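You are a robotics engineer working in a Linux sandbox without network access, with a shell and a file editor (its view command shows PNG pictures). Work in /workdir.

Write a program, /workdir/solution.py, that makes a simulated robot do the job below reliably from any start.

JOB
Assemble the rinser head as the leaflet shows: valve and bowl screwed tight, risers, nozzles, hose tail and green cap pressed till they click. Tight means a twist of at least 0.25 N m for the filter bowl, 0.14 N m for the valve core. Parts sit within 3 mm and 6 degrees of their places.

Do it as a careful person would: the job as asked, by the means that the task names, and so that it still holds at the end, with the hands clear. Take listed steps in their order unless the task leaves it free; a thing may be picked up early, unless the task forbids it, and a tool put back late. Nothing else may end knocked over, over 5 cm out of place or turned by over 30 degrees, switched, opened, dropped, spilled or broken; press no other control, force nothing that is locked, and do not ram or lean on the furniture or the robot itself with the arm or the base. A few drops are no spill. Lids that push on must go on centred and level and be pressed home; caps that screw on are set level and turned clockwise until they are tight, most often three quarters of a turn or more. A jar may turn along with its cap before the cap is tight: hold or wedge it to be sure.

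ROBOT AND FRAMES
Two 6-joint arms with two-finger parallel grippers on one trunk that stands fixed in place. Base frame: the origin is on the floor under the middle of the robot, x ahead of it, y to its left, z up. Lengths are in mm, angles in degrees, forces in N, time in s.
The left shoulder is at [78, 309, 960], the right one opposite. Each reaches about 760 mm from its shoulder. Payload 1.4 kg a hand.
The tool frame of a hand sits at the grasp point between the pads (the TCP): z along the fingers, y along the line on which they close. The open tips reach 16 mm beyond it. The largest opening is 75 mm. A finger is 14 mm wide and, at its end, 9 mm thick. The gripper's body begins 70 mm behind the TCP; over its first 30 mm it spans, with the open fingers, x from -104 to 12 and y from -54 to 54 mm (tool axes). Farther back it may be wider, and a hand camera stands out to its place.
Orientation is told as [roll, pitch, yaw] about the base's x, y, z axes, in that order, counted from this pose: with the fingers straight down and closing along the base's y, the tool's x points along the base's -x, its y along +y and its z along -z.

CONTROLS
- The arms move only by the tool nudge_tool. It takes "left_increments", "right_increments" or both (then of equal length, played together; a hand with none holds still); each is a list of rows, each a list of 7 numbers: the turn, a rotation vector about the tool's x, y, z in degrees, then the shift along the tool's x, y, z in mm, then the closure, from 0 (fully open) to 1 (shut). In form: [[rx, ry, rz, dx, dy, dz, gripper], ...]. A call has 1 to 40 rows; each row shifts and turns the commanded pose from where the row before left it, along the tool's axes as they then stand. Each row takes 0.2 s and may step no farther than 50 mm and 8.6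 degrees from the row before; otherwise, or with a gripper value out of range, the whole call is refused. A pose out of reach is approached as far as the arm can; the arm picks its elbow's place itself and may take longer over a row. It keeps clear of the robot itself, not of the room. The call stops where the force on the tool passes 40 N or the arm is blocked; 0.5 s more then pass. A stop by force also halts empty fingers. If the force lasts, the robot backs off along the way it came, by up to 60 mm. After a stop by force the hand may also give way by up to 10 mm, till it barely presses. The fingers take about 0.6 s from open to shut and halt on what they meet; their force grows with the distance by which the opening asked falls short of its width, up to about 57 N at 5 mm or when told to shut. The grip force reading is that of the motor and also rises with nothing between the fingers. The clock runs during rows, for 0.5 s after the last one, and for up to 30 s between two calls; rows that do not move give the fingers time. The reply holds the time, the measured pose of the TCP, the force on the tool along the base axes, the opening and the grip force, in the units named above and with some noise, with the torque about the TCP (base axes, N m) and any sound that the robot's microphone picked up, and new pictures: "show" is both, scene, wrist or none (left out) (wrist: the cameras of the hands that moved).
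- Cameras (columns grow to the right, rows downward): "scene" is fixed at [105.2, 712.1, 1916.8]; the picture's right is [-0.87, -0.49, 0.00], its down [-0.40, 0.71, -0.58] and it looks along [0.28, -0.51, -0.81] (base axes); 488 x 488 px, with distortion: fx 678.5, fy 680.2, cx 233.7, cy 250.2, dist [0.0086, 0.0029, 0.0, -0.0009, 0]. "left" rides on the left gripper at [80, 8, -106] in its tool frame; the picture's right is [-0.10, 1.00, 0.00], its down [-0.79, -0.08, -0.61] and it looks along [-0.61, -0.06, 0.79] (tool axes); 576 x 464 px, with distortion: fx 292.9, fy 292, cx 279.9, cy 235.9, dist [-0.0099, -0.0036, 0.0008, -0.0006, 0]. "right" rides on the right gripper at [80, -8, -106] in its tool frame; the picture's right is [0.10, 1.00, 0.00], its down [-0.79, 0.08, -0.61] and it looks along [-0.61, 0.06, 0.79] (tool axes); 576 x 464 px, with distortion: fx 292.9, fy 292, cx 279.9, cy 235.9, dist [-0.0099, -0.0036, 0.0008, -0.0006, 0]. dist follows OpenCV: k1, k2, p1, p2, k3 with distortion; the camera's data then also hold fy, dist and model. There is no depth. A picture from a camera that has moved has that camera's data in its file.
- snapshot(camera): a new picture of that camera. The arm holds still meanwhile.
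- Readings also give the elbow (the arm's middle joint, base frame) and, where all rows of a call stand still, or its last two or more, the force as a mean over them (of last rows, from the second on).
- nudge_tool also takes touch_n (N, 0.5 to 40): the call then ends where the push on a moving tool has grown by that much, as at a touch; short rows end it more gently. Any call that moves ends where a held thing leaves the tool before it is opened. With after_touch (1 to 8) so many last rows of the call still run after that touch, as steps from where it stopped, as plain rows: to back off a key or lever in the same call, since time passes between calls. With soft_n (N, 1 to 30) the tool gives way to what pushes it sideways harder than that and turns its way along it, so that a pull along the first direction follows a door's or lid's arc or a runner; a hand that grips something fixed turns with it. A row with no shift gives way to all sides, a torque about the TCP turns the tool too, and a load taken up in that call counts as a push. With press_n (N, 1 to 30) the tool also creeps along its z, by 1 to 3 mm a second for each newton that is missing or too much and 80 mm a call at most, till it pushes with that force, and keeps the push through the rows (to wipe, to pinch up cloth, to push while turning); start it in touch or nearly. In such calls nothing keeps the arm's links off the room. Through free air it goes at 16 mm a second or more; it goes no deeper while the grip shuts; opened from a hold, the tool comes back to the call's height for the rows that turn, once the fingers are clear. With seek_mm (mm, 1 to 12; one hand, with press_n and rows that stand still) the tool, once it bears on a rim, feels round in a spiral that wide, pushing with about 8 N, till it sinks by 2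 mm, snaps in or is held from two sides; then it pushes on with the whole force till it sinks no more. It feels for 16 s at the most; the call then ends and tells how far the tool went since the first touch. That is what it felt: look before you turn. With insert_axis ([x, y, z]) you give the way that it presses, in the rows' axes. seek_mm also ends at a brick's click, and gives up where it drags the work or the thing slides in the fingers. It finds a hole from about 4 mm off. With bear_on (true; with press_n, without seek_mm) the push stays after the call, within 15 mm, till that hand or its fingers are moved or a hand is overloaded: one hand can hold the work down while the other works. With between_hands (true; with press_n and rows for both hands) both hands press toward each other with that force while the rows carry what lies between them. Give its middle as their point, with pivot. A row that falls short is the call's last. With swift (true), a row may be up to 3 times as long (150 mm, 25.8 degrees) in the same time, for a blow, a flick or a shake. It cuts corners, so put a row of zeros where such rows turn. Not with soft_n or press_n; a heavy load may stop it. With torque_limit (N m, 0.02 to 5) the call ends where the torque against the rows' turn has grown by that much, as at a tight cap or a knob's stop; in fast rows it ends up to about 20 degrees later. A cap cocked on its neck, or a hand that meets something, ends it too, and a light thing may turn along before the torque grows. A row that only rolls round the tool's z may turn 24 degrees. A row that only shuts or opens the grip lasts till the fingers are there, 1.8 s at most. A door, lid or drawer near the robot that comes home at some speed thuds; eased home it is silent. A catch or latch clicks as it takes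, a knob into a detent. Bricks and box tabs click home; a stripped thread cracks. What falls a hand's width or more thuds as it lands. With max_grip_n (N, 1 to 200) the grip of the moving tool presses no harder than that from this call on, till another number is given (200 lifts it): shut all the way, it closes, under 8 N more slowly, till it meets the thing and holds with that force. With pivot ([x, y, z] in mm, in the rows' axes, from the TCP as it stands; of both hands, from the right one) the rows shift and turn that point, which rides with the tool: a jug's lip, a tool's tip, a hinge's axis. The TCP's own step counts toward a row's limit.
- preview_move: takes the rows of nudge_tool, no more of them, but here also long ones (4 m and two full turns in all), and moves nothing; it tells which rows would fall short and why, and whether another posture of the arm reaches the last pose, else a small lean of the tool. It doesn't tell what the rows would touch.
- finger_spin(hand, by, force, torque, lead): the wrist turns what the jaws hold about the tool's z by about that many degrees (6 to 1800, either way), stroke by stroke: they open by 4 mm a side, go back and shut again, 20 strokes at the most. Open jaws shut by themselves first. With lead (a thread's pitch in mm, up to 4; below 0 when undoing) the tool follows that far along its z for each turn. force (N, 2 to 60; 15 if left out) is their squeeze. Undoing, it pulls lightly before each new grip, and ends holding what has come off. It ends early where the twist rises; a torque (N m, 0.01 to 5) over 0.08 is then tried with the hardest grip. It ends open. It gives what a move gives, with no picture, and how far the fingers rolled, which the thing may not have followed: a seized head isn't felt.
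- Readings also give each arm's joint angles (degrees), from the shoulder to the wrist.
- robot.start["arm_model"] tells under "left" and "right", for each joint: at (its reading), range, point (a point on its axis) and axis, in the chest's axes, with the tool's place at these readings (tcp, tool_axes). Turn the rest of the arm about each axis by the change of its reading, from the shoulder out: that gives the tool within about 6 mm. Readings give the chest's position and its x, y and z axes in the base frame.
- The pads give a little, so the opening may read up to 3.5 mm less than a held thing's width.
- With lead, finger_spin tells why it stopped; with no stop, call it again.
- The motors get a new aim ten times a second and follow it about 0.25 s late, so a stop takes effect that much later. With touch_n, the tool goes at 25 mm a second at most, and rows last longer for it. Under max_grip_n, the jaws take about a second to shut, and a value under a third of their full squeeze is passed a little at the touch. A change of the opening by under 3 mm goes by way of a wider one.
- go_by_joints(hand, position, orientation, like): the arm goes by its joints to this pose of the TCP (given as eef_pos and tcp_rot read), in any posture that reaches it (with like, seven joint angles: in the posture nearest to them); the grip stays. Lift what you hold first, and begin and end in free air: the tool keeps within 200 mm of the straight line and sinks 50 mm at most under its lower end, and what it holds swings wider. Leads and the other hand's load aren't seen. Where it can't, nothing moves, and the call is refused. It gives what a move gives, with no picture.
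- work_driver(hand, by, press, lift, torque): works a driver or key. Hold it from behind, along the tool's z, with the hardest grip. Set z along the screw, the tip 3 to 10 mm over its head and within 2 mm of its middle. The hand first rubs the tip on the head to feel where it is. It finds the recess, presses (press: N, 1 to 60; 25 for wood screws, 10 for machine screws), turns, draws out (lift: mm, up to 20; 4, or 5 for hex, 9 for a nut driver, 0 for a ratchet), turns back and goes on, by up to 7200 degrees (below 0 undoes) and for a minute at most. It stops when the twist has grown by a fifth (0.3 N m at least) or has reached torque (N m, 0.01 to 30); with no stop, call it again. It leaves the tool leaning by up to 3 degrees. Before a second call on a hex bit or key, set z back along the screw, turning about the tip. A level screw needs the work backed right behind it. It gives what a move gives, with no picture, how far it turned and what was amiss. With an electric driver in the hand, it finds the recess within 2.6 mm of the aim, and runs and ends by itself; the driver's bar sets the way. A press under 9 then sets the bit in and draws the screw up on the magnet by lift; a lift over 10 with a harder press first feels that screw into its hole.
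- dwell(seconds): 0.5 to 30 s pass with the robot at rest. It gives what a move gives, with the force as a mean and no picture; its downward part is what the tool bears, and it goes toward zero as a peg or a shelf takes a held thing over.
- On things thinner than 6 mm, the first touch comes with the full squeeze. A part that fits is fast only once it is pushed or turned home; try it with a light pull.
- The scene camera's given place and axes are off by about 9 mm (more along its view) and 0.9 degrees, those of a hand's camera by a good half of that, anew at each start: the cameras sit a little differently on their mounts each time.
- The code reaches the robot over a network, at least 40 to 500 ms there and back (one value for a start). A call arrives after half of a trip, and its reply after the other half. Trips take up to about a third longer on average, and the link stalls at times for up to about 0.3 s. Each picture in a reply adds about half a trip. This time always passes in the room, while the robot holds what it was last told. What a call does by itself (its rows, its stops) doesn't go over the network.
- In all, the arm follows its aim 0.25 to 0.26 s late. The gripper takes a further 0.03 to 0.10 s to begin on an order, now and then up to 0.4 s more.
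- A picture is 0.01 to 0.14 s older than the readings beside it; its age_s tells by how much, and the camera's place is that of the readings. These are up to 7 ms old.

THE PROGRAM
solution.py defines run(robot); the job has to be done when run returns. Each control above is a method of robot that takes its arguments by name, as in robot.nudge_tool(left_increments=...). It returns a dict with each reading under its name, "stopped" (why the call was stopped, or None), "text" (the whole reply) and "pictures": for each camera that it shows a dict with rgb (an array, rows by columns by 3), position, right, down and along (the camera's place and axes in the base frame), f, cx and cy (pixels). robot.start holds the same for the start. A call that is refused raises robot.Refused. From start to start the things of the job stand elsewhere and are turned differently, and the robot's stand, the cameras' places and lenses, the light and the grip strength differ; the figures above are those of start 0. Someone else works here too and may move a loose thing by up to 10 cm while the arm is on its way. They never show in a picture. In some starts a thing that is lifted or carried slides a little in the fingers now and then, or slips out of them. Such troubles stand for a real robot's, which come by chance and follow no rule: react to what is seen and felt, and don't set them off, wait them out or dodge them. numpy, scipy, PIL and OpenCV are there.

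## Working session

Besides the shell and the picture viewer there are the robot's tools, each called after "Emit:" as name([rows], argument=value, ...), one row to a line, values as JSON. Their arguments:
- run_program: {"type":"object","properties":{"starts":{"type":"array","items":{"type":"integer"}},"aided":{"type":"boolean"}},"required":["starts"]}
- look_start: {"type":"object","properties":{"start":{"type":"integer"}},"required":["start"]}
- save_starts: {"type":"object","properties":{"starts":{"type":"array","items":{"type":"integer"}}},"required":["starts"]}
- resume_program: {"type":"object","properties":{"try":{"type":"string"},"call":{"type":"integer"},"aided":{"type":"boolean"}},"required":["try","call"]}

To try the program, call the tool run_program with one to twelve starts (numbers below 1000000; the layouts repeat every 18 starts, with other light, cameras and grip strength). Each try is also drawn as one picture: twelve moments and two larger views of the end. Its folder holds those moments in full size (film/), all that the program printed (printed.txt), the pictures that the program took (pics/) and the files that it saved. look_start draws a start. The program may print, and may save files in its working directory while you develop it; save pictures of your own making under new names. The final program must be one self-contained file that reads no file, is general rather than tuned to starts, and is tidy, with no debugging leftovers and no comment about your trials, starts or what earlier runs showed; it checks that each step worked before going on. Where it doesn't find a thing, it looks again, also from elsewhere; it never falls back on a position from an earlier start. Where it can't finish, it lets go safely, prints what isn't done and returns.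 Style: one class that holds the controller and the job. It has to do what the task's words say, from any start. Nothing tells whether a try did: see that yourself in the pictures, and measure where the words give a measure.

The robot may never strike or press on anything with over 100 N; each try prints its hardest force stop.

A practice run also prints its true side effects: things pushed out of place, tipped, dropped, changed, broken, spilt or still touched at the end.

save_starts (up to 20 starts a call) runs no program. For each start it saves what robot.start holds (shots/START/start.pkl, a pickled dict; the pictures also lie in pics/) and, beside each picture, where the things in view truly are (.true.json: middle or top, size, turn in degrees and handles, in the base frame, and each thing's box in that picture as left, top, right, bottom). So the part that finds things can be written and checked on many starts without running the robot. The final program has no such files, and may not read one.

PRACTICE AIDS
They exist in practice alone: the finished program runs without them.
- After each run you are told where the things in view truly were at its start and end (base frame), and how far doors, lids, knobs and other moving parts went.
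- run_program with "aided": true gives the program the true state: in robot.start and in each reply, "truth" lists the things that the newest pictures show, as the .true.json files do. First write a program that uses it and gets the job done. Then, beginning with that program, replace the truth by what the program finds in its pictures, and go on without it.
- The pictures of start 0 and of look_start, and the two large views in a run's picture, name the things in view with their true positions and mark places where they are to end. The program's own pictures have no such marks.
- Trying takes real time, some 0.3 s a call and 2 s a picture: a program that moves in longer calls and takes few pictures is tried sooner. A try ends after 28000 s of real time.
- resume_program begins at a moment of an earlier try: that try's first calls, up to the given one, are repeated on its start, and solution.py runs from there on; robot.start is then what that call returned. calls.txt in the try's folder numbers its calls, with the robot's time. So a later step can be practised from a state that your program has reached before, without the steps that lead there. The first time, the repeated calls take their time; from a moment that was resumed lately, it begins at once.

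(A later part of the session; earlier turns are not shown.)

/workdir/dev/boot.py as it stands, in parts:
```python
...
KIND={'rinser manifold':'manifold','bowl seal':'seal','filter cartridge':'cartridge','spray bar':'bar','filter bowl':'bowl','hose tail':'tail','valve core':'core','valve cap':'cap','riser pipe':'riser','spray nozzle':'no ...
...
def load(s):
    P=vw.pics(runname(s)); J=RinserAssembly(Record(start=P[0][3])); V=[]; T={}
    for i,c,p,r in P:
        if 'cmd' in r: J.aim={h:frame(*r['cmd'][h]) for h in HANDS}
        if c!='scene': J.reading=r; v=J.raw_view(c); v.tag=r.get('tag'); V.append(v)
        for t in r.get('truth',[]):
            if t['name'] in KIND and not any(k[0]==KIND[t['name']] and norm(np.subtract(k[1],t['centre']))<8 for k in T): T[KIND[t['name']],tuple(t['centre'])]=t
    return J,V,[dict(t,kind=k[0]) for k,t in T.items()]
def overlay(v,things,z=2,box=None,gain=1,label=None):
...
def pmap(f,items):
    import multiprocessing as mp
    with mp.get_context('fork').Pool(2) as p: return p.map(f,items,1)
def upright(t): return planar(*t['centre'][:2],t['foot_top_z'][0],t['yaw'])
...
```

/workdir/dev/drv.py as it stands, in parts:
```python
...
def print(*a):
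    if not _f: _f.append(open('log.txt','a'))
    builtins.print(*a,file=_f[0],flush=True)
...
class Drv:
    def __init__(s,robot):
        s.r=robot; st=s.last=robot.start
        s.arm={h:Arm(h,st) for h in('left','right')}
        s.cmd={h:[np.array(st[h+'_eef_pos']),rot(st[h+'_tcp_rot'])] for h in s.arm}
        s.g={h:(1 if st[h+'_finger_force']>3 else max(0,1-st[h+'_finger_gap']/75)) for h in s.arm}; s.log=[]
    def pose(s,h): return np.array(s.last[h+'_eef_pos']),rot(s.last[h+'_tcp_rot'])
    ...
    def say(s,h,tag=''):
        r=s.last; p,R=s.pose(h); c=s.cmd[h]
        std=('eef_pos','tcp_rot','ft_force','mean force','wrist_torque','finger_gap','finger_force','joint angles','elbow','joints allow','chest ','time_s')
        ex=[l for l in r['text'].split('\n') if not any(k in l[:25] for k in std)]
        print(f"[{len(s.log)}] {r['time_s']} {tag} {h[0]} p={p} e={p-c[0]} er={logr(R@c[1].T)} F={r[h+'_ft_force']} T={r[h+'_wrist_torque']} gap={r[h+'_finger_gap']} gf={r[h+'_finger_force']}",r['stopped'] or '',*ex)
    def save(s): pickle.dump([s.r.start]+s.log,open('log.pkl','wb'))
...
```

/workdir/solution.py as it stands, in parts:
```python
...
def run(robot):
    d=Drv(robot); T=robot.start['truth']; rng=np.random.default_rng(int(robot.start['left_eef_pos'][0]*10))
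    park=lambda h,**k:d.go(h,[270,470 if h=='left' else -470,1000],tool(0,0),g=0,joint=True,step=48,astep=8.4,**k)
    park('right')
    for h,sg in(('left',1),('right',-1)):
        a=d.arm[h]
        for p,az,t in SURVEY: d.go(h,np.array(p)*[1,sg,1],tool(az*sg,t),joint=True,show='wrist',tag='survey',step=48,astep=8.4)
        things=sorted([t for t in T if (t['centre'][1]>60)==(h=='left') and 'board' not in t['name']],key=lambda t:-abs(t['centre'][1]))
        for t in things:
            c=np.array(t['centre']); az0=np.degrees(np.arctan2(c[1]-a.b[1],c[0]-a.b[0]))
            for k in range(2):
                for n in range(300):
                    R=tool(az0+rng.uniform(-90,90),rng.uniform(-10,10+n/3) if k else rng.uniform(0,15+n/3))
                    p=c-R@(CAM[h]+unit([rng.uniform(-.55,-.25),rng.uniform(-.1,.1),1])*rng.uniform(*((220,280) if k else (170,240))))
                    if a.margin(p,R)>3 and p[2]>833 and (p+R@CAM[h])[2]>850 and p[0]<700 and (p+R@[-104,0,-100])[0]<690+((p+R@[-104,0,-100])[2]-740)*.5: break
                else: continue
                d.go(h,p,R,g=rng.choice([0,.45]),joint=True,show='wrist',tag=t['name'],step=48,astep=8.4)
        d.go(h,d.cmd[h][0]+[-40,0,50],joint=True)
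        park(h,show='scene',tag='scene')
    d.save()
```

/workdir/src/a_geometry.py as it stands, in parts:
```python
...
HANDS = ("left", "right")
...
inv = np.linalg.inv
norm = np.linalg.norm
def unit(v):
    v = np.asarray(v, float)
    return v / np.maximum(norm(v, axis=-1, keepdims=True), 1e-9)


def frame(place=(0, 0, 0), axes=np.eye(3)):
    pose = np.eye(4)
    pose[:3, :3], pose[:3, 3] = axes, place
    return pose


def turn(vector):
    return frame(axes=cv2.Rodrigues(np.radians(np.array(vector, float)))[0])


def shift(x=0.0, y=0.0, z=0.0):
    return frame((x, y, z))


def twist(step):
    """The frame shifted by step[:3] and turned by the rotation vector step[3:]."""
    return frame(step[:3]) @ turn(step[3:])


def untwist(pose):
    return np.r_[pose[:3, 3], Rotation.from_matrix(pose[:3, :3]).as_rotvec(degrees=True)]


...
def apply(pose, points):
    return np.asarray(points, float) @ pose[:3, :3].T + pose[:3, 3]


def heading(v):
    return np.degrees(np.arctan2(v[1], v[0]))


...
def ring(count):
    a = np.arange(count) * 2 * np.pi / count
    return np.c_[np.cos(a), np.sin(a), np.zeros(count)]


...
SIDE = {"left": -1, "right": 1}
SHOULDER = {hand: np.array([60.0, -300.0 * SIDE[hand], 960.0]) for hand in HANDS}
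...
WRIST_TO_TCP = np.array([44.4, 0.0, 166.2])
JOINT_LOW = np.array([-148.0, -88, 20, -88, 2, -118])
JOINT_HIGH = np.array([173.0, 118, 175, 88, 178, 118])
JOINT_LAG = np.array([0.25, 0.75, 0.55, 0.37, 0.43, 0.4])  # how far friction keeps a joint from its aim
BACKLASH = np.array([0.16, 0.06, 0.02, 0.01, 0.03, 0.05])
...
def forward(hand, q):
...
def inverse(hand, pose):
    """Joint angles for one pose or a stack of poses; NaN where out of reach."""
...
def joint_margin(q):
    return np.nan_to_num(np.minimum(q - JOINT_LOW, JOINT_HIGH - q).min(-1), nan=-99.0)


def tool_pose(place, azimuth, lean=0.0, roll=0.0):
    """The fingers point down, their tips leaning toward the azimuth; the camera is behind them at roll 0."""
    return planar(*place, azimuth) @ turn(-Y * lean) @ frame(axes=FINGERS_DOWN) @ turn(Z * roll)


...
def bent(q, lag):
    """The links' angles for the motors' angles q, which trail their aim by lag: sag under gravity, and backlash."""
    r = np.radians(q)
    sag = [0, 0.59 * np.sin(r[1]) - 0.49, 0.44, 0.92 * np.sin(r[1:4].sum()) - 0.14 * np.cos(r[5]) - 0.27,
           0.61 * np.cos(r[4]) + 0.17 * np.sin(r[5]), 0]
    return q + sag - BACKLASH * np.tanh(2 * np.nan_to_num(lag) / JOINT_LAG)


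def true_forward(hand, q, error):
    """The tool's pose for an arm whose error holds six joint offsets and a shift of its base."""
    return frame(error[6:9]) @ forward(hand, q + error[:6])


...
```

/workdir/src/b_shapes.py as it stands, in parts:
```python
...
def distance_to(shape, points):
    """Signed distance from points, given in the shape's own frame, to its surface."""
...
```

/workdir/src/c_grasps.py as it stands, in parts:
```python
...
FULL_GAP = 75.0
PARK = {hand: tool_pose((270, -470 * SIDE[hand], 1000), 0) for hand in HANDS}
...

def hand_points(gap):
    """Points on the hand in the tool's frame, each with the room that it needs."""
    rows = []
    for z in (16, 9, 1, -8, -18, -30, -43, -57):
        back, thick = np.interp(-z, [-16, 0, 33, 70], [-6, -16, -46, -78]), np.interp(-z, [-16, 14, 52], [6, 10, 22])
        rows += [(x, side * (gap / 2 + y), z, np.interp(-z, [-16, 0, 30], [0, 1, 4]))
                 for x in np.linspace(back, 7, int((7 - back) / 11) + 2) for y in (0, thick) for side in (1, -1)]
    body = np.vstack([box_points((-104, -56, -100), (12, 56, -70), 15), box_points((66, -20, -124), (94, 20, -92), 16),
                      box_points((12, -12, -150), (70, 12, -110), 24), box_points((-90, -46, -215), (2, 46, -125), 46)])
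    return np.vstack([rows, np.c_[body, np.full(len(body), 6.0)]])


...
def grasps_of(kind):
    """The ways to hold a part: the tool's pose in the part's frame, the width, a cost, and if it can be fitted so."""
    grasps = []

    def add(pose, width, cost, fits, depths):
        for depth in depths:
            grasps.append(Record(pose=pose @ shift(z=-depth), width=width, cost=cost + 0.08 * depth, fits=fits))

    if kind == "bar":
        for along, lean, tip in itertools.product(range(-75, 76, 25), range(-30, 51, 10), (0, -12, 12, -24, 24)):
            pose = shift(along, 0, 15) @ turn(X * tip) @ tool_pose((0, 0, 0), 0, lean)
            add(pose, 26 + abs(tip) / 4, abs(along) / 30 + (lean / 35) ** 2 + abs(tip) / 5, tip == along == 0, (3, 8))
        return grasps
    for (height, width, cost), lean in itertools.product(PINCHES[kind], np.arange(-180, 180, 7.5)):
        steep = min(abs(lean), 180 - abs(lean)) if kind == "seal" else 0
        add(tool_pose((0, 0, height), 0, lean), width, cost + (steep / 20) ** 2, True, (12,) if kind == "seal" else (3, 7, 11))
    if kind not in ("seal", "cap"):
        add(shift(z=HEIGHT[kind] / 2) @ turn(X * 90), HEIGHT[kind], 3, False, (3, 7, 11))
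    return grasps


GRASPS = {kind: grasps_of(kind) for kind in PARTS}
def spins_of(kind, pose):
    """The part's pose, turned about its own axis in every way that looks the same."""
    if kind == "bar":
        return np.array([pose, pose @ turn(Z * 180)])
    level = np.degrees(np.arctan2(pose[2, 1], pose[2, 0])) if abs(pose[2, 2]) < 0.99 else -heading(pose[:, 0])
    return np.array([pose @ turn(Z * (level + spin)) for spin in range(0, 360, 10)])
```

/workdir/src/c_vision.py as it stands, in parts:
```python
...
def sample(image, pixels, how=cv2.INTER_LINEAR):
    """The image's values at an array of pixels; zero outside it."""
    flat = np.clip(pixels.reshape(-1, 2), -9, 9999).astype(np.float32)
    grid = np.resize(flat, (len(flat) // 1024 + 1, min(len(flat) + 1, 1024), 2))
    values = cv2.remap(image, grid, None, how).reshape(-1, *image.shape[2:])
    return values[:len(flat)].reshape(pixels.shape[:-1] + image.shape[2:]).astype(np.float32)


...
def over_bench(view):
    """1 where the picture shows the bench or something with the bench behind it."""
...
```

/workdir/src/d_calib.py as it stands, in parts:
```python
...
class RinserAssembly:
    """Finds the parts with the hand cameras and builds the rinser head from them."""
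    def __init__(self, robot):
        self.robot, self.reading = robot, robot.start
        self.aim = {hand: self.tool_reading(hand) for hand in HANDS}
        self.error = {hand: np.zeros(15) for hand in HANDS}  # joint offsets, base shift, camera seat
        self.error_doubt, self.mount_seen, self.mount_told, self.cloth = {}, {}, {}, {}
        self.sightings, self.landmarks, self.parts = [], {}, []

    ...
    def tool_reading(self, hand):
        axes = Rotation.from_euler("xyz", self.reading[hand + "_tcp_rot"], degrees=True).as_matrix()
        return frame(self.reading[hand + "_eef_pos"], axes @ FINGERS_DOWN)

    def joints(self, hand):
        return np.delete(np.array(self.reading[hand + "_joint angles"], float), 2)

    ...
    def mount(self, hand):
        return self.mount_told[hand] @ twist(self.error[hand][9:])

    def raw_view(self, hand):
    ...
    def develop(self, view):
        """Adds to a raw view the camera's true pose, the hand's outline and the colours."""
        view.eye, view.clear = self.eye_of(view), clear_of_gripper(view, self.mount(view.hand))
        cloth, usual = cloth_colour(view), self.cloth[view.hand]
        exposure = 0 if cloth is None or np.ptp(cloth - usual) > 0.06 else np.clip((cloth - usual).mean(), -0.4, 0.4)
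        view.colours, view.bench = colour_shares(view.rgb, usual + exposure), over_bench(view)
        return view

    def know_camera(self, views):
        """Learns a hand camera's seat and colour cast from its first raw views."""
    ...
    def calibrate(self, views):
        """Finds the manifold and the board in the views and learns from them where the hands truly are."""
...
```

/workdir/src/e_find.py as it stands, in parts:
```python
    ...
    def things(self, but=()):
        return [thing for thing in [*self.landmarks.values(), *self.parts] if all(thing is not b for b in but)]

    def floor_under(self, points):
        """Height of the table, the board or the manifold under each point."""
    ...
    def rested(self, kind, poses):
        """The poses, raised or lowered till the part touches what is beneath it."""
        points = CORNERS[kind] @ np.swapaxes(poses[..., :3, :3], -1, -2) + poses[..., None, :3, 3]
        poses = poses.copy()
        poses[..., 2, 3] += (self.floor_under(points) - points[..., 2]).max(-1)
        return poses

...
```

View /workdir/v/a.png

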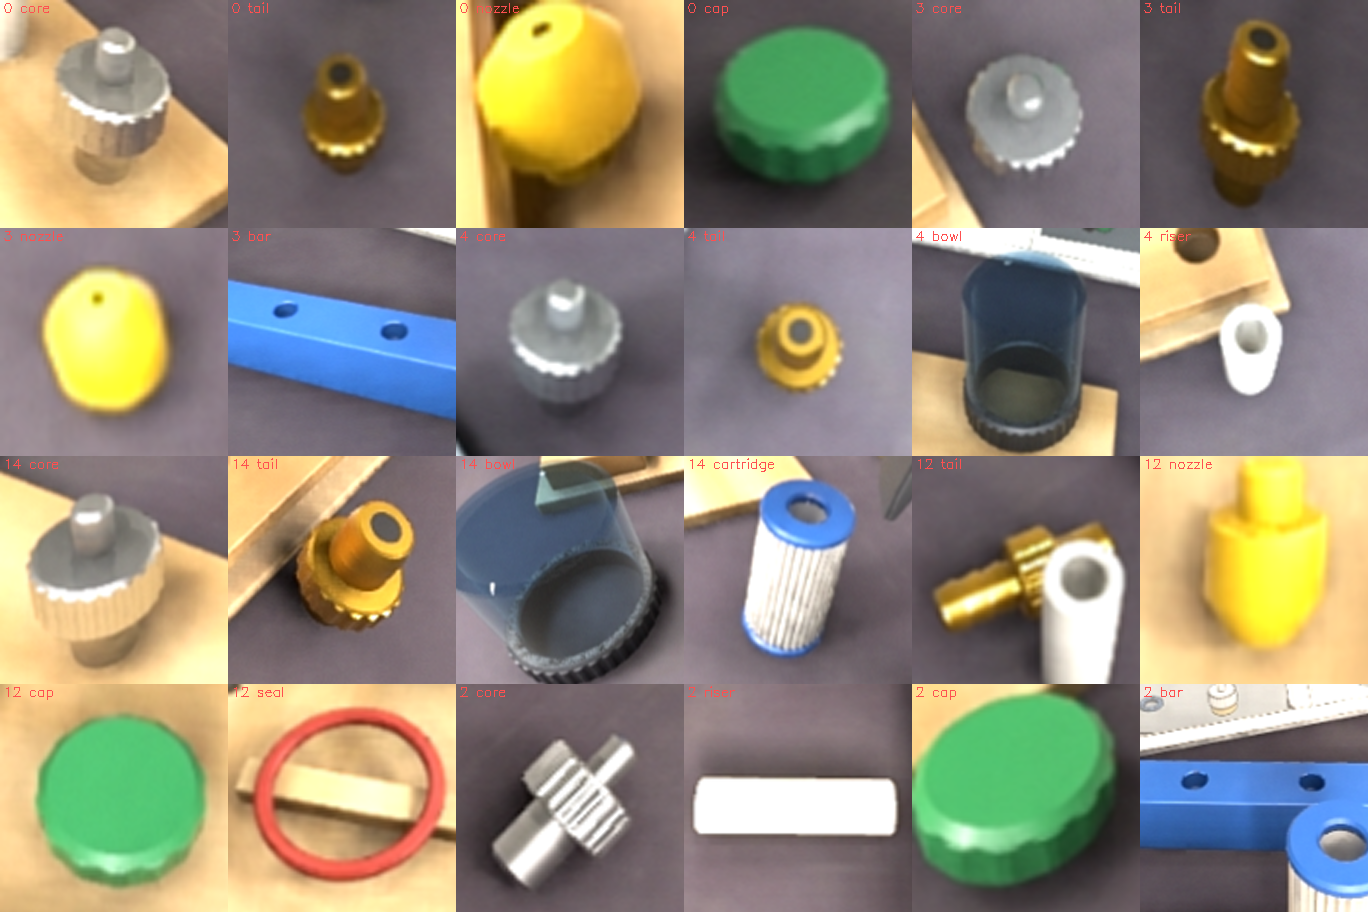

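```bash
cd /workdir; python - <<'E'
import re
s=open('src/a_geometry.py').read()
s=s.replace('''    r = np.radians(q)
    sag = [0, 0.59 * np.sin(r[1]) - 0.49, 0.44, 0.92 * np.sin(r[1:4].sum()) - 0.14 * np.cos(r[5]) - 0.27,
           0.61 * np.cos(r[4]) + 0.17 * np.sin(r[5]), 0]
''','''    r, sag = np.radians(q), np.zeros(np.shape(q))
    sag[..., 1], sag[..., 2] = 0.59 * np.sin(r[..., 1]) - 0.49, 0.44
    sag[..., 3] = 0.92 * np.sin(r[..., 1:4].sum(-1)) - 0.14 * np.cos(r[..., 5]) - 0.27
    sag[..., 4] = 0.61 * np.cos(r[..., 4]) + 0.17 * np.sin(r[..., 5])
''')
s=s.replace("JOINT_LOW = np.array([-148.0, -88, 20, -88, 2, -118])","JOINT_LOW = np.array([-148.0, -88, 30, -88, 2, -118])")
open('src/a_geometry.py','w').write(s)
s=open('src/d_calib.py').read()
s=s.replace('''        self.error = {hand''','''        self.gap = dict.fromkeys(HANDS, FULL_GAP)
        self.sense = {hand: np.zeros(6) for hand in HANDS}  # the way that each joint last moved
        self.held = dict.fromkeys(HANDS)
        self.error = {hand''',1)
open('src/d_calib.py','w').write(s)
s=open('src/c_grasps.py').read()
s=s.replace('''        for depth in depths:
            grasps.append(Record(pose=pose @ shift(z=-depth), width=width, cost=cost + 0.08 * depth, fits=fits))
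''','''        for depth in depths:
            tool = pose @ shift(z=-depth)
            if distance_to(SHAPES[kind], apply(tool, body)).min() > 8:
                grasps.append(Record(pose=tool, width=width, cost=cost + 0.08 * depth, fits=fits))
''').replace('''    grasps = []

''','''    grasps, body = [], HAND[HAND[:, 2] < -60, :3]

''')
s=s.replace('''def hand_points(gap):
    """Points on the hand in the tool's frame, each with the room that it needs."""''','''def hand_points():
    """Points on the shut hand in the tool's frame: x, y, z, the room that each needs, and its finger's side."""''')
s=s.replace("(x, side * (gap / 2 + y), z, np.interp(-z, [-16, 0, 30], [0, 1, 4]))","(x, side * y, z, np.interp(-z, [-16, 0, 30], [0, 1, 4]), side)")
s=s.replace('''    return np.vstack([rows, np.c_[body, np.full(len(body), 6.0)]])
''','''    return np.vstack([rows, np.c_[body, np.tile([6, 0], (len(body), 1))]])


HAND = hand_points()


def hand_at(gap):
    return HAND[:, :3] + HAND[:, 4:] * Y * gap / 2

''')
open('src/c_grasps.py','w').write(s)
E
cat > src/f_motion.py <<'E'
    # ------------------------------------------------------------ moving

    def motors_for(self, hand, poses):
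        """The motors' angles that truly put the tool at these poses."""
        q = inverse(hand, frame(-self.error[hand][6:9]) @ poses) - self.error[hand][:6]
        return 2 * q - bent(q, 0)

    def pose_at(self, hand, q):
        return true_forward(hand, bent(q, 0), self.error[hand])

    def play(self, hand, aims, **options):
        """Sends the arm's aim through these poses; returns why it stopped, if it did."""
        rows, last = [], self.aim[hand]
        for aim in aims:
            step = untwist(inv(last) @ aim)
            count = int(max(norm(step[:3]) / 48, norm(step[3:]) / 8.4)) + 1
            for between in [last @ twist(step * k / count) for k in range(1, count + 1)]:
                row = untwist(inv(last) @ between)
                rows.append(([*map(float, np.roll(row, 3)), 1 - self.gap[hand] / FULL_GAP], between))
                last = between
        while rows:
            chunk, rows = rows[:40], rows[40:]
            chosen = {name: value for name, value in options.items() if name != "show" or not rows}
            self.reading = self.robot.nudge_tool(**{hand + "_increments": [row for row, _ in chunk]}, **chosen)
            self.aim[hand] = chunk[-1][1]
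            if self.reading["stopped"] or "press_n" in options:
                self.aim[hand], self.sense[hand] = self.tool_reading(hand), np.zeros(6)
                return self.reading["stopped"]
        return None

    def follow(self, hand, path, **options):
        """Moves the joints along a path of angles, each one aimed ahead by what its friction holds it back."""
        aims, anchor = [], self.motors_for(hand, self.tool(hand))
        for q in path:
            moves = np.abs(q - anchor) > 0.12
            self.sense[hand] = np.where(moves, np.sign(q - anchor), self.sense[hand])
            anchor = np.where(moves, q, anchor)
            aims.append(forward(hand, q + self.sense[hand] * (JOINT_LAG + BACKLASH)))
        return self.play(hand, aims + aims[-1:], **options)

    def line(self, hand, start, goal, step):
        """Joint angles along the straight way between two poses, or None if some are out of reach."""
        way = untwist(inv(start) @ goal)
        count = int(max(norm(way[:3]), 5 * norm(way[3:])) / step) + 1
        path = self.motors_for(hand, np.array([start @ twist(way * k / count) for k in range(1, count + 1)]))
        return path if joint_margin(path).min() > -8 else None

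    def slide(self, hand, goal, step=12, **options):
        """Moves the tool straight to a pose, by so many mm a row."""
        path = self.line(hand, self.tool(hand), goal, step)
        if path is None:
            raise Setback("a place is out of reach")
        return self.follow(hand, path, **options)

    def settle(self, hand, goal, point=(0, 0, 0), within=0.7, tries=5):
        """Corrects the arm till a point that rides with the tool is where it would be with the tool at the goal."""
        for _ in range(tries):
            tool = self.tool(hand)
            miss = (apply(goal, point) - apply(tool, point)) * [1, 1, 0.5]
            if norm(miss) < within and norm(untwist(inv(tool) @ goal)[3:]) < 1:
                return
            step = self.motors_for(hand, goal) - self.motors_for(hand, tool)
            step[~(np.abs(step) > 0.06)] = 0
            sense = np.where(step, np.sign(step), self.sense[hand])
            aim = inverse(hand, self.aim[hand]) + step + 0.85 * (sense - self.sense[hand]) * JOINT_LAG
            self.sense[hand] = sense
            if np.isnan(aim).any() or self.play(hand, [forward(hand, aim)]):
                return

    def sweep(self, hand, stations, step):
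        """Joint angles through some postures, the tool moving by about so many mm a row."""
        path = []
        for start, goal in zip(stations, stations[1:]):
            poses = [forward(hand, start + (goal - start) * share) for share in np.linspace(0, 1, 7)]
            ways = [untwist(inv(a) @ b) for a, b in zip(poses, poses[1:])]
            count = int(6 * max(max(norm(way[:3]), 5.5 * norm(way[3:])) for way in ways) / step) + 1
            path += [start + (goal - start) * k / count for k in range(1, count + 1)]
        return np.array(path)

    def travel(self, hand, goal, **options):
        """Takes the tool to a pose by the lowest way that clears everything, with the other arm parked."""
        other = HANDS[1 - HANDS.index(hand)]
        if goal is not PARK[hand] and norm(self.tool(other)[:3, 3] - PARK[other][:3, 3]) > 60:
            self.travel(other, PARK[other])
        part, start = self.held[hand], self.tool(hand)
        points, needs = hand_at(self.reading[hand + "_finger_gap"] + 10), HAND[:, 3]
        if part:
            points = np.vstack([points, apply(part.in_hand, CORNERS[part.kind][::4])])
            needs = np.r_[needs, np.zeros(len(points) - len(needs))]
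        relief, ways = self.relief([part]), []
        ends = min(12, room_on(relief, np.array([start, goal]), points, needs).min() - 1)
        for level in (0, *range(830, 1011, 30)):
            stations = [self.raised(hand, start, max(level - start[2, 3], 0)), self.raised(hand, goal, max(level - goal[2, 3], 0))]
            path = self.sweep(hand, [self.joints(hand), *stations, self.motors_for(hand, goal)], 28 if part else 42)
            room = room_on(relief, np.array([self.pose_at(hand, q) for q in self.sweep(hand, stations, 15)]), points, needs)
            ways.append((min(room.min(), 14 if level else ends), path))
            if room.min() >= (14 if level else max(ends, 5)):
                ways = ways[-1:]
                break
        stop = self.follow(hand, max(ways, key=lambda way: way[0])[1], **options)
        if stop:
            raise Setback(f"the {hand} arm was stopped on its way ({stop})")

    def raised(self, hand, pose, by):
        """Joint angles for a pose raised by so much, and drawn toward the shoulder if it has to be."""
        inward = unit((SHOULDER[hand] - pose[:3, 3]) * [1, 1, 0])
        for back in (0, 10, 25, 50):
            q = self.motors_for(hand, frame(Z * by + inward * back) @ pose)
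            if joint_margin(q) > -3:
                return q
        return np.clip(q, JOINT_LOW, JOINT_HIGH) if np.isfinite(q).all() else self.joints(hand)

    def set_gap(self, hand, gap, **options):
        self.gap[hand] = float(np.clip(gap, 0, FULL_GAP))
        self.play(hand, [self.aim[hand]] * 2, **options)

    def picture(self, hand):
        """A developed view from a hand's camera, from the last reply if that holds one."""
        if hand not in (self.reading.get("pictures") or {}):
            self.play(hand, [self.aim[hand]], show="wrist")
        return self.develop(self.raw_view(hand))

    def survey(self):
        """Looks over the bench with both hands, and learns their calibration from it."""
        views = []
        for hand in HANDS:
            self.travel(hand, PARK[hand])
        for hand in HANDS:
            for x, y, z, azimuth, lean in SURVEY:
                self.travel(hand, tool_pose((x, -y * SIDE[hand], z), -azimuth * SIDE[hand], lean), show="wrist")
                views.append(self.raw_view(hand))
        for hand in HANDS:
            self.know_camera([view for view in views if view.hand == hand])
        self.calibrate([self.develop(view) for view in views])
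        return views

E
cat >> src/c_grasps.py <<'E'


# Where the left hand's camera looks from at first (x, y, z, azimuth, lean); the right one mirrors it.
SURVEY = ((330, 430, 1000, 0, 0), (500, 440, 990, 10, 22), (440, 430, 960, -80, -10), (430, 230, 960, -75, -5),
          (500, 170, 990, -20, 25), (340, 150, 1000, -15, 0), (430, 150, 960, 65, 0))

RELIEF_CORNER, RELIEF_CELL, RELIEF_RINGS = np.array([100.0, -700.0]), 2.0, (0, 4, 8, 16)


def heights_on(relief, points):
    """Heights under points, each the greatest within one of the rings; far below where nothing is known."""
    return sample(relief, (points[..., :2] - RELIEF_CORNER) / RELIEF_CELL, cv2.INTER_NEAREST)


def room_on(relief, poses, points, needs):
    """For each pose, by how much points that ride with it clear the relief, beyond what they need."""
    placed = points.astype(np.float32) @ np.swapaxes(poses[:, :3, :3], 1, 2).astype(np.float32) + poses[:, None, :3, 3]
    over = placed[..., 2:] - heights_on(relief, placed)
    return (np.maximum(over, np.float32([-99, 1.5, 5, 10])).min(-1) - needs).min(-1)


class Setback(Exception):
    """A step went otherwise than meant; the job looks again and tries anew."""


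E
cat > src/g_plan.py <<'E'
    # ------------------------------------------------------------ planning

    def relief(self, but=()):
        """A height map of the bench with its things and the leaflet's stand, widened by each ring."""
        xs = RELIEF_CORNER[0] + RELIEF_CELL * np.arange(380)
        heights = np.tile(np.clip(TABLE + 2 * (xs - BENCH[1, 0]), TABLE, 1010), (700, 1)).astype(np.float32)
        solids = []
        for thing in self.things(but):
            for solid in (s for s in SHAPES[thing.kind] if s.half[2] > 0):
                rim = [[1, 1], [1, -1], [-1, -1], [-1, 1]] if solid.radii is None else ring(16)[:, :2]
                points = apply(thing.pose, solid.middle + solid.half * [(*xy, z) for xy in rim for z in (-1, 1)])
                solids.append((points[:, 2].max(), (points[:, :2] - RELIEF_CORNER) / RELIEF_CELL))
        for top, cells in sorted(solids, key=lambda solid: solid[0]):
            cv2.fillConvexPoly(heights, cv2.convexHull(np.round(16 * cells).astype(np.int32)), float(top), shift=4)
        sizes = [2 * int(ring_size / RELIEF_CELL) + 1 for ring_size in RELIEF_RINGS]
        return np.dstack([cv2.dilate(heights, cv2.getStructuringElement(cv2.MORPH_ELLIPSE, (n, n))) for n in sizes])

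    def holds(self, hand, kind, pose, relief, spare, fitting=False):
        """For each grasp of a part at that pose, the cost of the best tool pose for it, and that pose."""
        grasps = GRASPS[kind]
        tools = spins_of(kind, pose) @ np.array([grasp.pose for grasp in grasps])[:, None]
        q = self.motors_for(hand, tools)
        margin = np.minimum(joint_margin(q), joint_margin(self.motors_for(hand, shift(z=40) @ tools)) + 3)
        lean = np.degrees(np.arccos(np.clip(-tools[..., 2, 2], -1, 1)))
        tip = np.degrees(np.arcsin(np.clip(np.abs(tools[..., 2, 1]), 0, 1)))
        cost = (lean / 32) ** 2 + (tip / 12) ** 2 + (np.maximum(18 - margin, 0) / 9) ** 2 + (q[..., 5] / 120) ** 2
        cost += (np.maximum(-tools[..., 2, 0], 0) / 0.4) ** 2
        cost[(margin < 2) | (lean > 85) | (tip > 35)] = np.inf
        if fitting:
            cost[[not grasp.fits for grasp in grasps]] = np.inf
        widths = np.array([grasp.width for grasp in grasps])
        for width in np.unique(widths):
            mine = np.isfinite(cost) & (widths == width)[:, None]
            if mine.any():
                points = hand_at(min(width + 2 * spare, FULL_GAP))
                room = room_on(relief, tools[mine], points, HAND[:, 3])
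                room_aloft = room_on(relief, tools[mine], points[HAND[:, 2] < -5], HAND[HAND[:, 2] < -5, 3])
                cost[mine] += np.where(room < -0.5, np.inf, (np.maximum(4 - room, 0) / 2.5) ** 2
                                       + (np.maximum(10 - room_aloft, 0) / 6) ** 2)
        best = cost.argmin(1)
        return cost[np.arange(len(best)), best], tools[np.arange(len(best)), best]

    def free_places(self, part, relief, lying=False):
        """Poses in which the part could be put down for a moment, within both hands' reach where possible."""
        kind = part.kind
        grid = np.stack(np.meshgrid(np.arange(366, 560, 8.0), np.arange(-220, 221, 8.0), TABLE), -1).reshape(-1, 3)
        grid[:, 2] = self.floor_under(grid)
        far = np.max([norm((grid - SHOULDER[hand])[:, :2], axis=1) for hand in HANDS], 0)
        places = []
        for yaw in range(0, 180, 30) if kind == "bar" else range(0, 360, 45) if lying else (0,):
            axes = turn(Z * yaw) @ (turn(Y * 90) if lying else np.eye(4)) @ shift(z=-HEIGHT[kind] / 2)
            cover = apply(axes, CORNERS[kind][::3])
            feet = cover * [0.4, 1, 1] if kind == "bar" and not yaw else cover
            if kind == "bar":
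                feet = apply(axes, CORNERS[kind][::3] * [0.4, 1, 1])
            else:
                feet = np.vstack([cover, cover + 7 * unit(cover * [1, 1, 0])])
            flat = np.abs(heights_on(relief, grid[:, None] + feet)[..., 0] - grid[:, 2:]).max(1) < 1
            above = heights_on(relief, grid[:, None] + cover) - grid[:, 2, None, None]
            crowd = heights_on(relief, grid[:, None] + (RADIUS[kind] + 22) * ring(12))[..., -1] - grid[:, 2:]
            edge = np.maximum(400 - grid[:, 0] - cover[:, 0].min(), 0)
            cost = np.where(flat & (above[..., 2].max(1) < 1), far + 3 * np.clip(crowd, 0, 40).mean(1) + edge, np.inf)
            for _ in range(1 if lying else 2 if kind == "bar" else 3):
                if np.isfinite(cost.min()):
                    spot = grid[cost.argmin()]
                    places.append(self.rested(kind, frame(spot) @ axes))
                    cost[norm(grid - spot, axis=1) < 60] = np.inf
        return places

    def next_move(self, part, seat):
        """The first move of the best chain of moves that takes a part to its seat, by way of free places."""
        relief, own = self.relief([part]), np.array([grasp.cost for grasp in GRASPS[part.kind]])

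        def stop(pose, spare, fitting=False):
            return Record(pose=pose, rest=0 if fitting else np.inf, move=None,
                          holds={hand: self.holds(hand, part.kind, pose, relief, spare, fitting) for hand in HANDS})

        def relax(start, goals):
            for goal, hand in itertools.product(goals, HANDS):
                cost = own + start.holds[hand][0] + goal.holds[hand][0] + goal.rest + 6
                best = cost.argmin()
                if goal is not start and cost[best] < start.rest:
                    start.rest, start.move = cost[best], Record(
                        hand=hand, grasp=GRASPS[part.kind][best], pick=start.holds[hand][1][best], cost=cost[best],
                        put=goal.holds[hand][1][best], place=goal.pose, final=goal is stops[0])

        source, stops = stop(part.pose, 8), [stop(seat, 4, True)]
        for lying, enough in ((None, 13), (False, 27), (True, np.inf)):
            if lying is not None and not (lying and part.kind in ("bar", "seal")):
                stops += [stop(pose, 8) for pose in self.free_places(part, relief, lying)]
            for start in [*stops[1:], *stops[1:], source]:
                relax(start, stops)
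            if source.rest < enough:
                break
        if not source.move:
            raise Setback(f"no grasp reaches the {part.kind}")
        return source.move

E
cat > dev/plantest.py <<'E'
exec(open('/workdir/dev/boot.py').read())
def truth_pose(t):
    k=t['kind']
    if t['tilt']<1: return upright(t)
    R=turn(Z*t['yaw'])@turn(Y*t['tilt']); return frame(t['centre'])@R@shift(z=-HEIGHT[k]/2)
def seats(M):
    S=[('riser',M@shift(*p,DECK-10)) for p in RISER_PORTS]; B=M@shift(0,46,DECK+40)
    S+=[('bar',B)]+[('nozzle',B@shift(x,0,19)) for x in BAR_HOLES]
    return S+[('seal',M@shift(*NECK,DECK)),('cartridge',M@shift(*NECK,DECK)),('bowl',M@shift(*NECK,DECK+2)),('core',M@shift(*VALVE_BOSS,DECK-8)),('cap',M@shift(*VALVE_BOSS,DECK+22)),('tail',M@shift(*HOSE_PORT,DECK-12))]
def desc(T): return f"{np.degrees(np.arccos(-T[2,2]))*np.sign(T[2,0]):.0f}"+(f"/{np.degrees(np.arcsin(abs(T[2,1]))):.0f}" if abs(T[2,1])>.05 else '')
def one(s):
    J,V,T=pickle.load(open(f'/workdir/cache/{s}.pkl','rb')); t0=time.time(); out=''
    J.parts=[Record(kind=t['kind'],pose=truth_pose(t),seat=None) for t in T if t['kind'] in PARTS]
    for p in J.parts:
        if abs(p.pose[2,2]-1)>1e-4: p.pose=J.rested(p.kind,p.pose)
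    for k,S in seats(J.landmarks['manifold'].pose):
        p=[p for p in J.parts if p.kind==k and not p.seat][0]; out+=f' {k[:3]}:'
        for n in range(4):
            try: m=J.next_move(p,S)
            except Setback: out+='FAIL'; break
            out+=f"{m.hand[0].upper()}{desc(m.pick)}>{desc(m.put)}"+(f'[{m.cost:.0f}]' if n==0 else '')+('' if m.final else ','); p.pose=m.place
            if m.final: break
        p.pose=S; p.seat=1
    print(s,f'{time.time()-t0:.0f}s',out,flush=True)
if __name__=='__main__': pmap(one,[int(a) for a in sys.argv[1:]] or range(18))
E
export OMP_NUM_THREADS=1 OPENBLAS_NUM_THREADS=1; python dev/plantest.py
```

```text
1 24s  ris:L0>0[13],R0>0 ris:L-30>-30[12] bar:L-5>0[14],R0>0 noz:L0>0[15],R0>0 noz:FAIL noz:L0>0[15],R0>0 noz:FAIL sea:FAIL car:L30>30[16],R8>8 bow:R-30>-30[11] cor:R-45>-45[19] cap:R-23>-23[10] tai:R0>0[8]
0 25s  ris:R-38>-38[14] ris:R0>0[6] bar:L0>0[14],R0>0 noz:L0>0[16],R0>0 noz:L-23>-23[18],R0>0 noz:R0>0[8] noz:R0>0[8] sea:FAIL car:L0>0[13],R0>0 bow:R-38>-38[14] cor:R-30>-30[13] cap:L-38>-38[21],R0>0 tai:L0>0[14],R0>0
3 16s  ris:L0>0[13],R0>0 ris:R-38>-38[14] bar:FAIL noz:L0>0[15],R0>0 noz:R0>0[9] noz:L0>0[15],R0>0 noz:L0>0[15],R0>0 sea:FAIL car:R8>8[8] bow:R-38>-38[14] cor:R-8>-8[7] cap:R0>0[7] tai:R30>30[12]
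2 19s  ris:R30>30[11] ris:L0>0[25],R-30>60 bar:FAIL noz:L0>0[19],R15>15 noz:R0>0[12] noz:R0>0[9] noz:R-8>-8[10] sea:FAIL car:L15>15[9] bow:L-38>-38[14] cor:L-19>0[31],L30>-60 cap:R-30>-30[13] tai:R-38>-38[15]
4 12s  ris:R-8>-8[7] ris:L0>0[13],R0>0 bar:L10>10[16],R-10>-10 noz:L0>0[16],R0>0 noz:L-30>-30[22],R0>0 noz:R-8>-8[10] noz:L0>0[16],R0>0 sea:FAIL car:R0>0[6] bow:R-30>-30[11] cor:R-23>-23[11] cap:R0>0[8] tai:R0>0[7]
5 18s  ris:L-38>-38[14] ris:R15>15[8] bar:L0>0[15],R-10>-10 noz:L0>0[16],R0>0 noz:L0>0[33],L45>-45,R0>0 noz:R0>0[10] noz:L0>0[21],R15>15 sea:FAIL car:L0>0[13],R8>8 bow:R-42/6>-52[18] cor:L0>0[14],R0>0 cap:L0>0[14],R0>0 tai:R-30>-30[12]
6 19s  ris:R0>0[6] ris:L-45>-45[16] bar:L10>10[16],R0>0 noz:R0>0[9] noz:R0>0[9] noz:R-30>-30[20],R0>0 noz:L-0>-0[35],L-45>45,R0>0 sea:FAIL car:L30>30[17],R0>0 bow:L-8>-8[13],R0>0 cor:R15>15[8] cap:R15>15[9] tai:L-30>-30[19],R0>0
7 15s  ris:L-8>-8[30],R-38>52 ris:R-30>-30[11] bar:FAIL noz:L0>0[20],R8>8 noz:R15>15[12] noz:FAIL noz:R15>15[15] sea:FAIL car:R-38>-38[14] bow:R25/10>-68[21] cor:R0>0[7] cap:R30>30[10] tai:R0>0[8]
8 15s  ris:L30>30[21],R23>23 ris:R-45>-45[16] bar:L0/12>0/12[23],R-10>-10 noz:FAIL noz:R15>15[14] noz:L15>15[18],R0>0 noz:L0>0[15],R0>0 sea:FAIL car:R-38>-38[14] bow:R0>0[7] cor:R-38>-38[15] cap:R0>0[7] tai:R30>30[11]
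9 18s  ris:L23>-68[22] ris:L-38>-38[14] bar:L0>0[14],R0>0 noz:L0>0[15],R0>0 noz:L-30>-30[20],R0>0 noz:L0>0[15],R0>0 noz:L0>0[15],R0>0 sea:FAIL car:L-38>-38[15] bow:L-38>-38[15] cor:R-15>-15[9] cap:L0>0[14],R8>8 tai:R-38>-38[16]
11 13s  ris:L30>30[10] ris:L30>30[11] bar:L-20>-20[10] noz:L0>0[16],R0>0 noz:FAIL noz:L0>0[11] noz:R0>0[10] sea:FAIL car:L45>45[13] bow:R-38>-38[14] cor:L15>15[16],R0>0 cap:R8>8[8] tai:L0>0[14],R0>0
10 23s  ris:L-30>-30[18],R0>0 ris:L-8>-8[13],R0>0 bar:L13/12>0/12[21],R-10>-10 noz:L0>0[15],R0>0 noz:R-45>45[42],R30>-60 noz:R-38>-38[25],R0>0 noz:L-30>-30[21],R0>0 sea:FAIL car:L-38>52[22],R15>15 bow:R-38/10>-39/10[34],R-38>53 cor:R-8>-8[7] cap:L0>0[16],R-8>-8 tai:L0>0[14],R0>0
13 15s  ris:L-38>-38[14] ris:R15>15[8] bar:L-30>-30[16] noz:L8>8[11] noz:L15>15[15] noz:L0>0[17],R0>0 noz:L-23>-23[23],R15>15 sea:FAIL car:R-45>-45[19] bow:L30>30[18],R0>0 cor:L-45>-45[18] cap:R0>0[7] tai:L30>30[10]
12 20s  ris:R-23>-23[10] ris:L0>0[12],R0>0 bar:FAIL noz:FAIL noz:R15>15[15] noz:L0>0[15],R0>0 noz:L-33>0[37],L-45>45,R0>0 sea:FAIL car:R8>8[7] bow:L30>30[11] cor:L0>0[16],R-23>-23 cap:R-30>-30[12] tai:L-8>-8[27],L30>-60
14 19s  ris:L0>0[15],R23>23 ris:L-8>-8[13],R0>0 bar:L0>0[19],R-30>-30 noz:FAIL noz:R-40>-0[48],L-45>45,R15>15 noz:L0>0[17],R8>8 noz:L-23>-23[20],R0>0 sea:FAIL car:R0>0[7] bow:R0>0[7] cor:R-30>-30[12] cap:L-30>-30[19],R0>0 tai:R8>8[9]
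15 24s  ris:L0>0[13],R0>0 ris:L23>23[10] bar:FAIL noz:L0>0[15],R0>0 noz:FAIL noz:FAIL noz:FAIL sea:FAIL car:L-38>-38[14] bow:L-21>-23[26],R-39/10>52 cor:L0>0[14],R0>0 cap:R-15>-15[8] tai:L0>0[14],R0>0
16 19s  ris:L0>0[13],R0>0 ris:L0>0[13],R0>0 bar:L0/12>0/12[23],R0>0 noz:R15>15[14] noz:R0>0[10] noz:L0>0[17],R0>0 noz:FAIL sea:FAIL car:R0>0[7] bow:L-38>-38[22],R0>0 cor:R-30>-30[12] cap:L-45>-45[24],R0>0 tai:L0>0[14],R0>0
17 16s  ris:R15>15[9] ris:R-38>-38[16] bar:L0>0[15],R-10>-10 noz:L8>8[22],R15>15 noz:R0>0[11] noz:L0>0[15],R0>0 noz:R0>0[11] sea:FAIL car:L-45>45[16] bow:L-38>-38[14] cor:L15>15[15],R-8>-8 cap:R-23>-23[10] tai:R-23>-23[10]
```

```bash
cd /workdir; mkdir -p cache/ck; cat > dev/harness.py <<'E'
exec(open('/workdir/dev/boot.py').read())
import builtins,traceback,copy
_log=open('log.txt','a')
def log(*a): builtins.print(*a,file=_log,flush=True)
STD=('eef_pos','tcp_rot','ft_force','mean force','wrist_torque','finger_gap','finger_force','joint angles','elbow','joints allow','chest ','time_s')
class Proxy:
    def __init__(s,robot): s.r=robot; s.start=robot.start; s.Refused=robot.Refused; s.n=0; s.J=None; s.truth={}; s.note(robot.start); s.last=robot.start; s.verbose=1
    def note(s,r):
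        for t in r.get('truth') or []: pass
        if r.get('truth'): s.seen=r['truth']
    def __getattr__(s,name):
        f=getattr(s.r,name)
        def call(**k):
            r=f(**k); s.n+=1; s.note(r)
            h=k.get('hand') or ('left' if 'left_increments' in k else 'right')
            if name=='preview_move': log(f'[{s.n}] preview',r['text']); return r
            s.last=r; fn=sys._getframe(1); chain=[]
            while fn and len(chain)<4:
                if fn.f_code.co_name not in('play','follow','call','run','<module>'): chain.append(fn.f_code.co_name)
                fn=fn.f_back
            ex=[l for l in r['text'].split('\n') if l.strip() and not any(x in l[:25] for x in STD) and not l.startswith('truth')]
            opts={a:b for a,b in k.items() if not a.endswith('increments') and a!='hand'}
            rows=len(k.get(h+'_increments',[]))
            if s.verbose: log(f"[{s.n}] {r['time_s']} {'<'.join(chain[:2])} {h[0]}{rows} {opts or ''} p={r[h+'_eef_pos']} F={r[h+'_ft_force']} T={r[h+'_wrist_torque']} g={r[h+'_finger_gap']}/{r[h+'_finger_force']}",r['stopped'] or '',*[e[:400] for e in ex])
            return r
        return call
def keyof(r): return np.r_[r['time_s'],r['left_eef_pos'],r['right_eef_pos']]
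def slim(o,seen):
    "drops big arrays from views"
    if isinstance(o,Record) and hasattr(o,'rgb') and id(o) not in seen:
        seen[id(o)]=(o,{k:o.__dict__.pop(k) for k in('colours','bench','clear') if k in o.__dict__})
def checkpoint(J,name,**extra):
    seen={}
    for v in [s.view for s in J.sightings]+list(extra.get('views',[]))+list(getattr(J,'views',[])): slim(v,seen)
    d={k:v for k,v in J.__dict__.items() if k not in('robot','reading')}
    f=f'/workdir/cache/ck/{os.path.basename(os.getcwd())}_{J.robot.n}_{os.getpid()}'
    pickle.dump((d,extra,J.robot.n),open(f+'.pkl','wb')); np.save(f+'.npy',keyof(J.reading))
    for o,kept in seen.values(): o.__dict__.update(kept)
    log(f'CHECKPOINT {name} call {J.robot.n}')
def restore(J):
    if J.reading['time_s']==0: return None
    fs=sorted(glob.glob('/workdir/cache/ck/*.npy'),key=lambda f:(norm(np.load(f)-keyof(J.reading)).round(1),-os.path.getmtime(f)))
    d,extra,n=pickle.load(open(fs[0][:-4]+'.pkl','rb')); log('RESTORED',fs[0],norm(np.load(fs[0])-keyof(J.reading)))
    J.__dict__.update(d); J.robot.n=n
    for v in getattr(J,'views',[]): e=v.eye; J.develop(v); v.eye=e; v.bench=over_bench(v)
    return extra
def truth_pose(t):
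    k=KIND[t['name']]
    if t['tilt']<1: return upright(t)
    return frame(t['centre'])@turn(Z*t['yaw'])@turn(Y*t['tilt'])@shift(z=-HEIGHT[k]/2)
_shots=[0]
def save_view(J,v,things=(),label='',z=1.5,box=None):
    _shots[0]+=1; name=f'{J.robot.n:04d}_{label}'.replace(' ','_')
    os.makedirs('my',exist_ok=True)
    cv2.imwrite(f'my/{name}.jpg',overlay(v,things,z,box,1.2,name)[...,::-1])
    d={k:x for k,x in v.__dict__.items() if k not in('colours','bench','clear','rgb')}
    pickle.dump((d,cv2.imencode('.png',v.rgb)[1],list(things),J.mount(v.hand),J.cloth[v.hand],J.robot.last.get('truth')),open(f'my/{name}.pkl','wb'))
exec(open('/workdir/dev/exp.py').read())
def run(robot):
    t0=time.process_time()
    try: experiment(Proxy(robot))
    except Exception: log(traceback.format_exc()); print('EXC')
    import resource; log('cpu',round(time.process_time()-t0),'rss',resource.getrusage(0).ru_maxrss//1024)
E
cat > dev/exp.py <<'E'
def begin(robot):
    J=RinserAssembly(robot); log(os.getcwd())
    if restore(J) is None:
        T={}
        orig=robot.note
        def note(r):
            for t in r.get('truth') or []:
                if t['name'] in KIND and KIND[t['name']] in PARTS and not any(k[0]==t['name'] and norm(np.subtract(k[1],t['centre']))<8 for k in T): T[t['name'],tuple(t['centre'])]=t
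        robot.note=note; note(robot.start)
        J.survey()
        J.parts=[Record(kind=KIND[t['name']],pose=truth_pose(t),seat=None) for t in T.values()]
        del robot.note
        J.play('right',[J.aim['right']]); checkpoint(J,'survey')
    return J
def experiment(robot):
    J=begin(robot); h='right'; rng=np.random.default_rng(1)
    M=J.landmarks['manifold'].pose
    for k in range(8):
        p=apply(M,[rng.uniform(-60,60),rng.uniform(-40,40),120]); az=heading(p-SHOULDER[h])+rng.uniform(-80,80)
        g=tool_pose(p,az,rng.uniform(0,30))
        if joint_margin(J.motors_for(h,g))<5: continue
        J.travel(h,g); log('travel miss',untwist(g@inv(J.tool(h)))[3:],g[:3,3]-J.tool(h)[:3,3])
        g=shift(z=-40)@g; J.slide(h,g); log('slide miss',untwist(g@inv(J.tool(h)))[3:],g[:3,3]-J.tool(h)[:3,3])
        for i in range(5):
            n=robot.n; J.settle(h,g,tries=1)
            if robot.n==n: break
            log('settle miss',untwist(g@inv(J.tool(h)))[3:],g[:3,3]-J.tool(h)[:3,3],'dq',J.motors_for(h,g)-J.motors_for(h,J.tool(h)),'lag',inverse(h,J.aim[h])-J.joints(h))
    p=apply(M,[0,5,DECK+16+25]); g=tool_pose(p,heading(p-SHOULDER[h]),10)
    J.travel(h,g); J.set_gap(h,0); J.settle(h,g)
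    log('aim',J.aim[h][:3,3]); robot.preview_move(right_increments=[[0,0,0,0,0,0,1]]); robot.preview_move(right_increments=[[0,0,0,0,0,400,1],[0,0,0,-800,0,0,1]])
    for tn in (4,8):
        J.slide(h,shift(z=-35)@g,step=3,touch_n=tn); log('touch z',apply(J.tool(h),[0,0,16]),M[2,3]+DECK)
        J.play(h,[J.aim[h]]*3); log('rest z',apply(J.tool(h),[0,0,16]))
        J.slide(h,g); log('slide miss',untwist(g@inv(J.tool(h)))[3:],g[:3,3]-J.tool(h)[:3,3])
        J.settle(h,g); log('lag',inverse(h,J.aim[h])-J.joints(h))
    J.slide(h,shift(z=-20)@g); ax=[float(a) for a in J.aim[h][:3,:3].T@-Z]
    for pn in (8,20,30):
        J.play(h,[J.aim[h]]*6,press_n=pn,insert_axis=ax); log('press z',apply(J.tool(h),[0,0,16]))
        J.play(h,[J.aim[h]]*3); log('rest z',apply(J.tool(h),[0,0,16]))
    J.slide(h,g); log('slide miss',untwist(g@inv(J.tool(h)))[3:],g[:3,3]-J.tool(h)[:3,3])
    J.settle(h,g); log('lag',inverse(h,J.aim[h])-J.joints(h))
E
cp solution.py dev/collect_old.py; echo "exec(open('/workdir/dev/harness.py').read())" > solution.py
python - <<'E'
s=open('/workdir/src/f_motion.py').read()
print(len(s))
E
```

```text
7464
```

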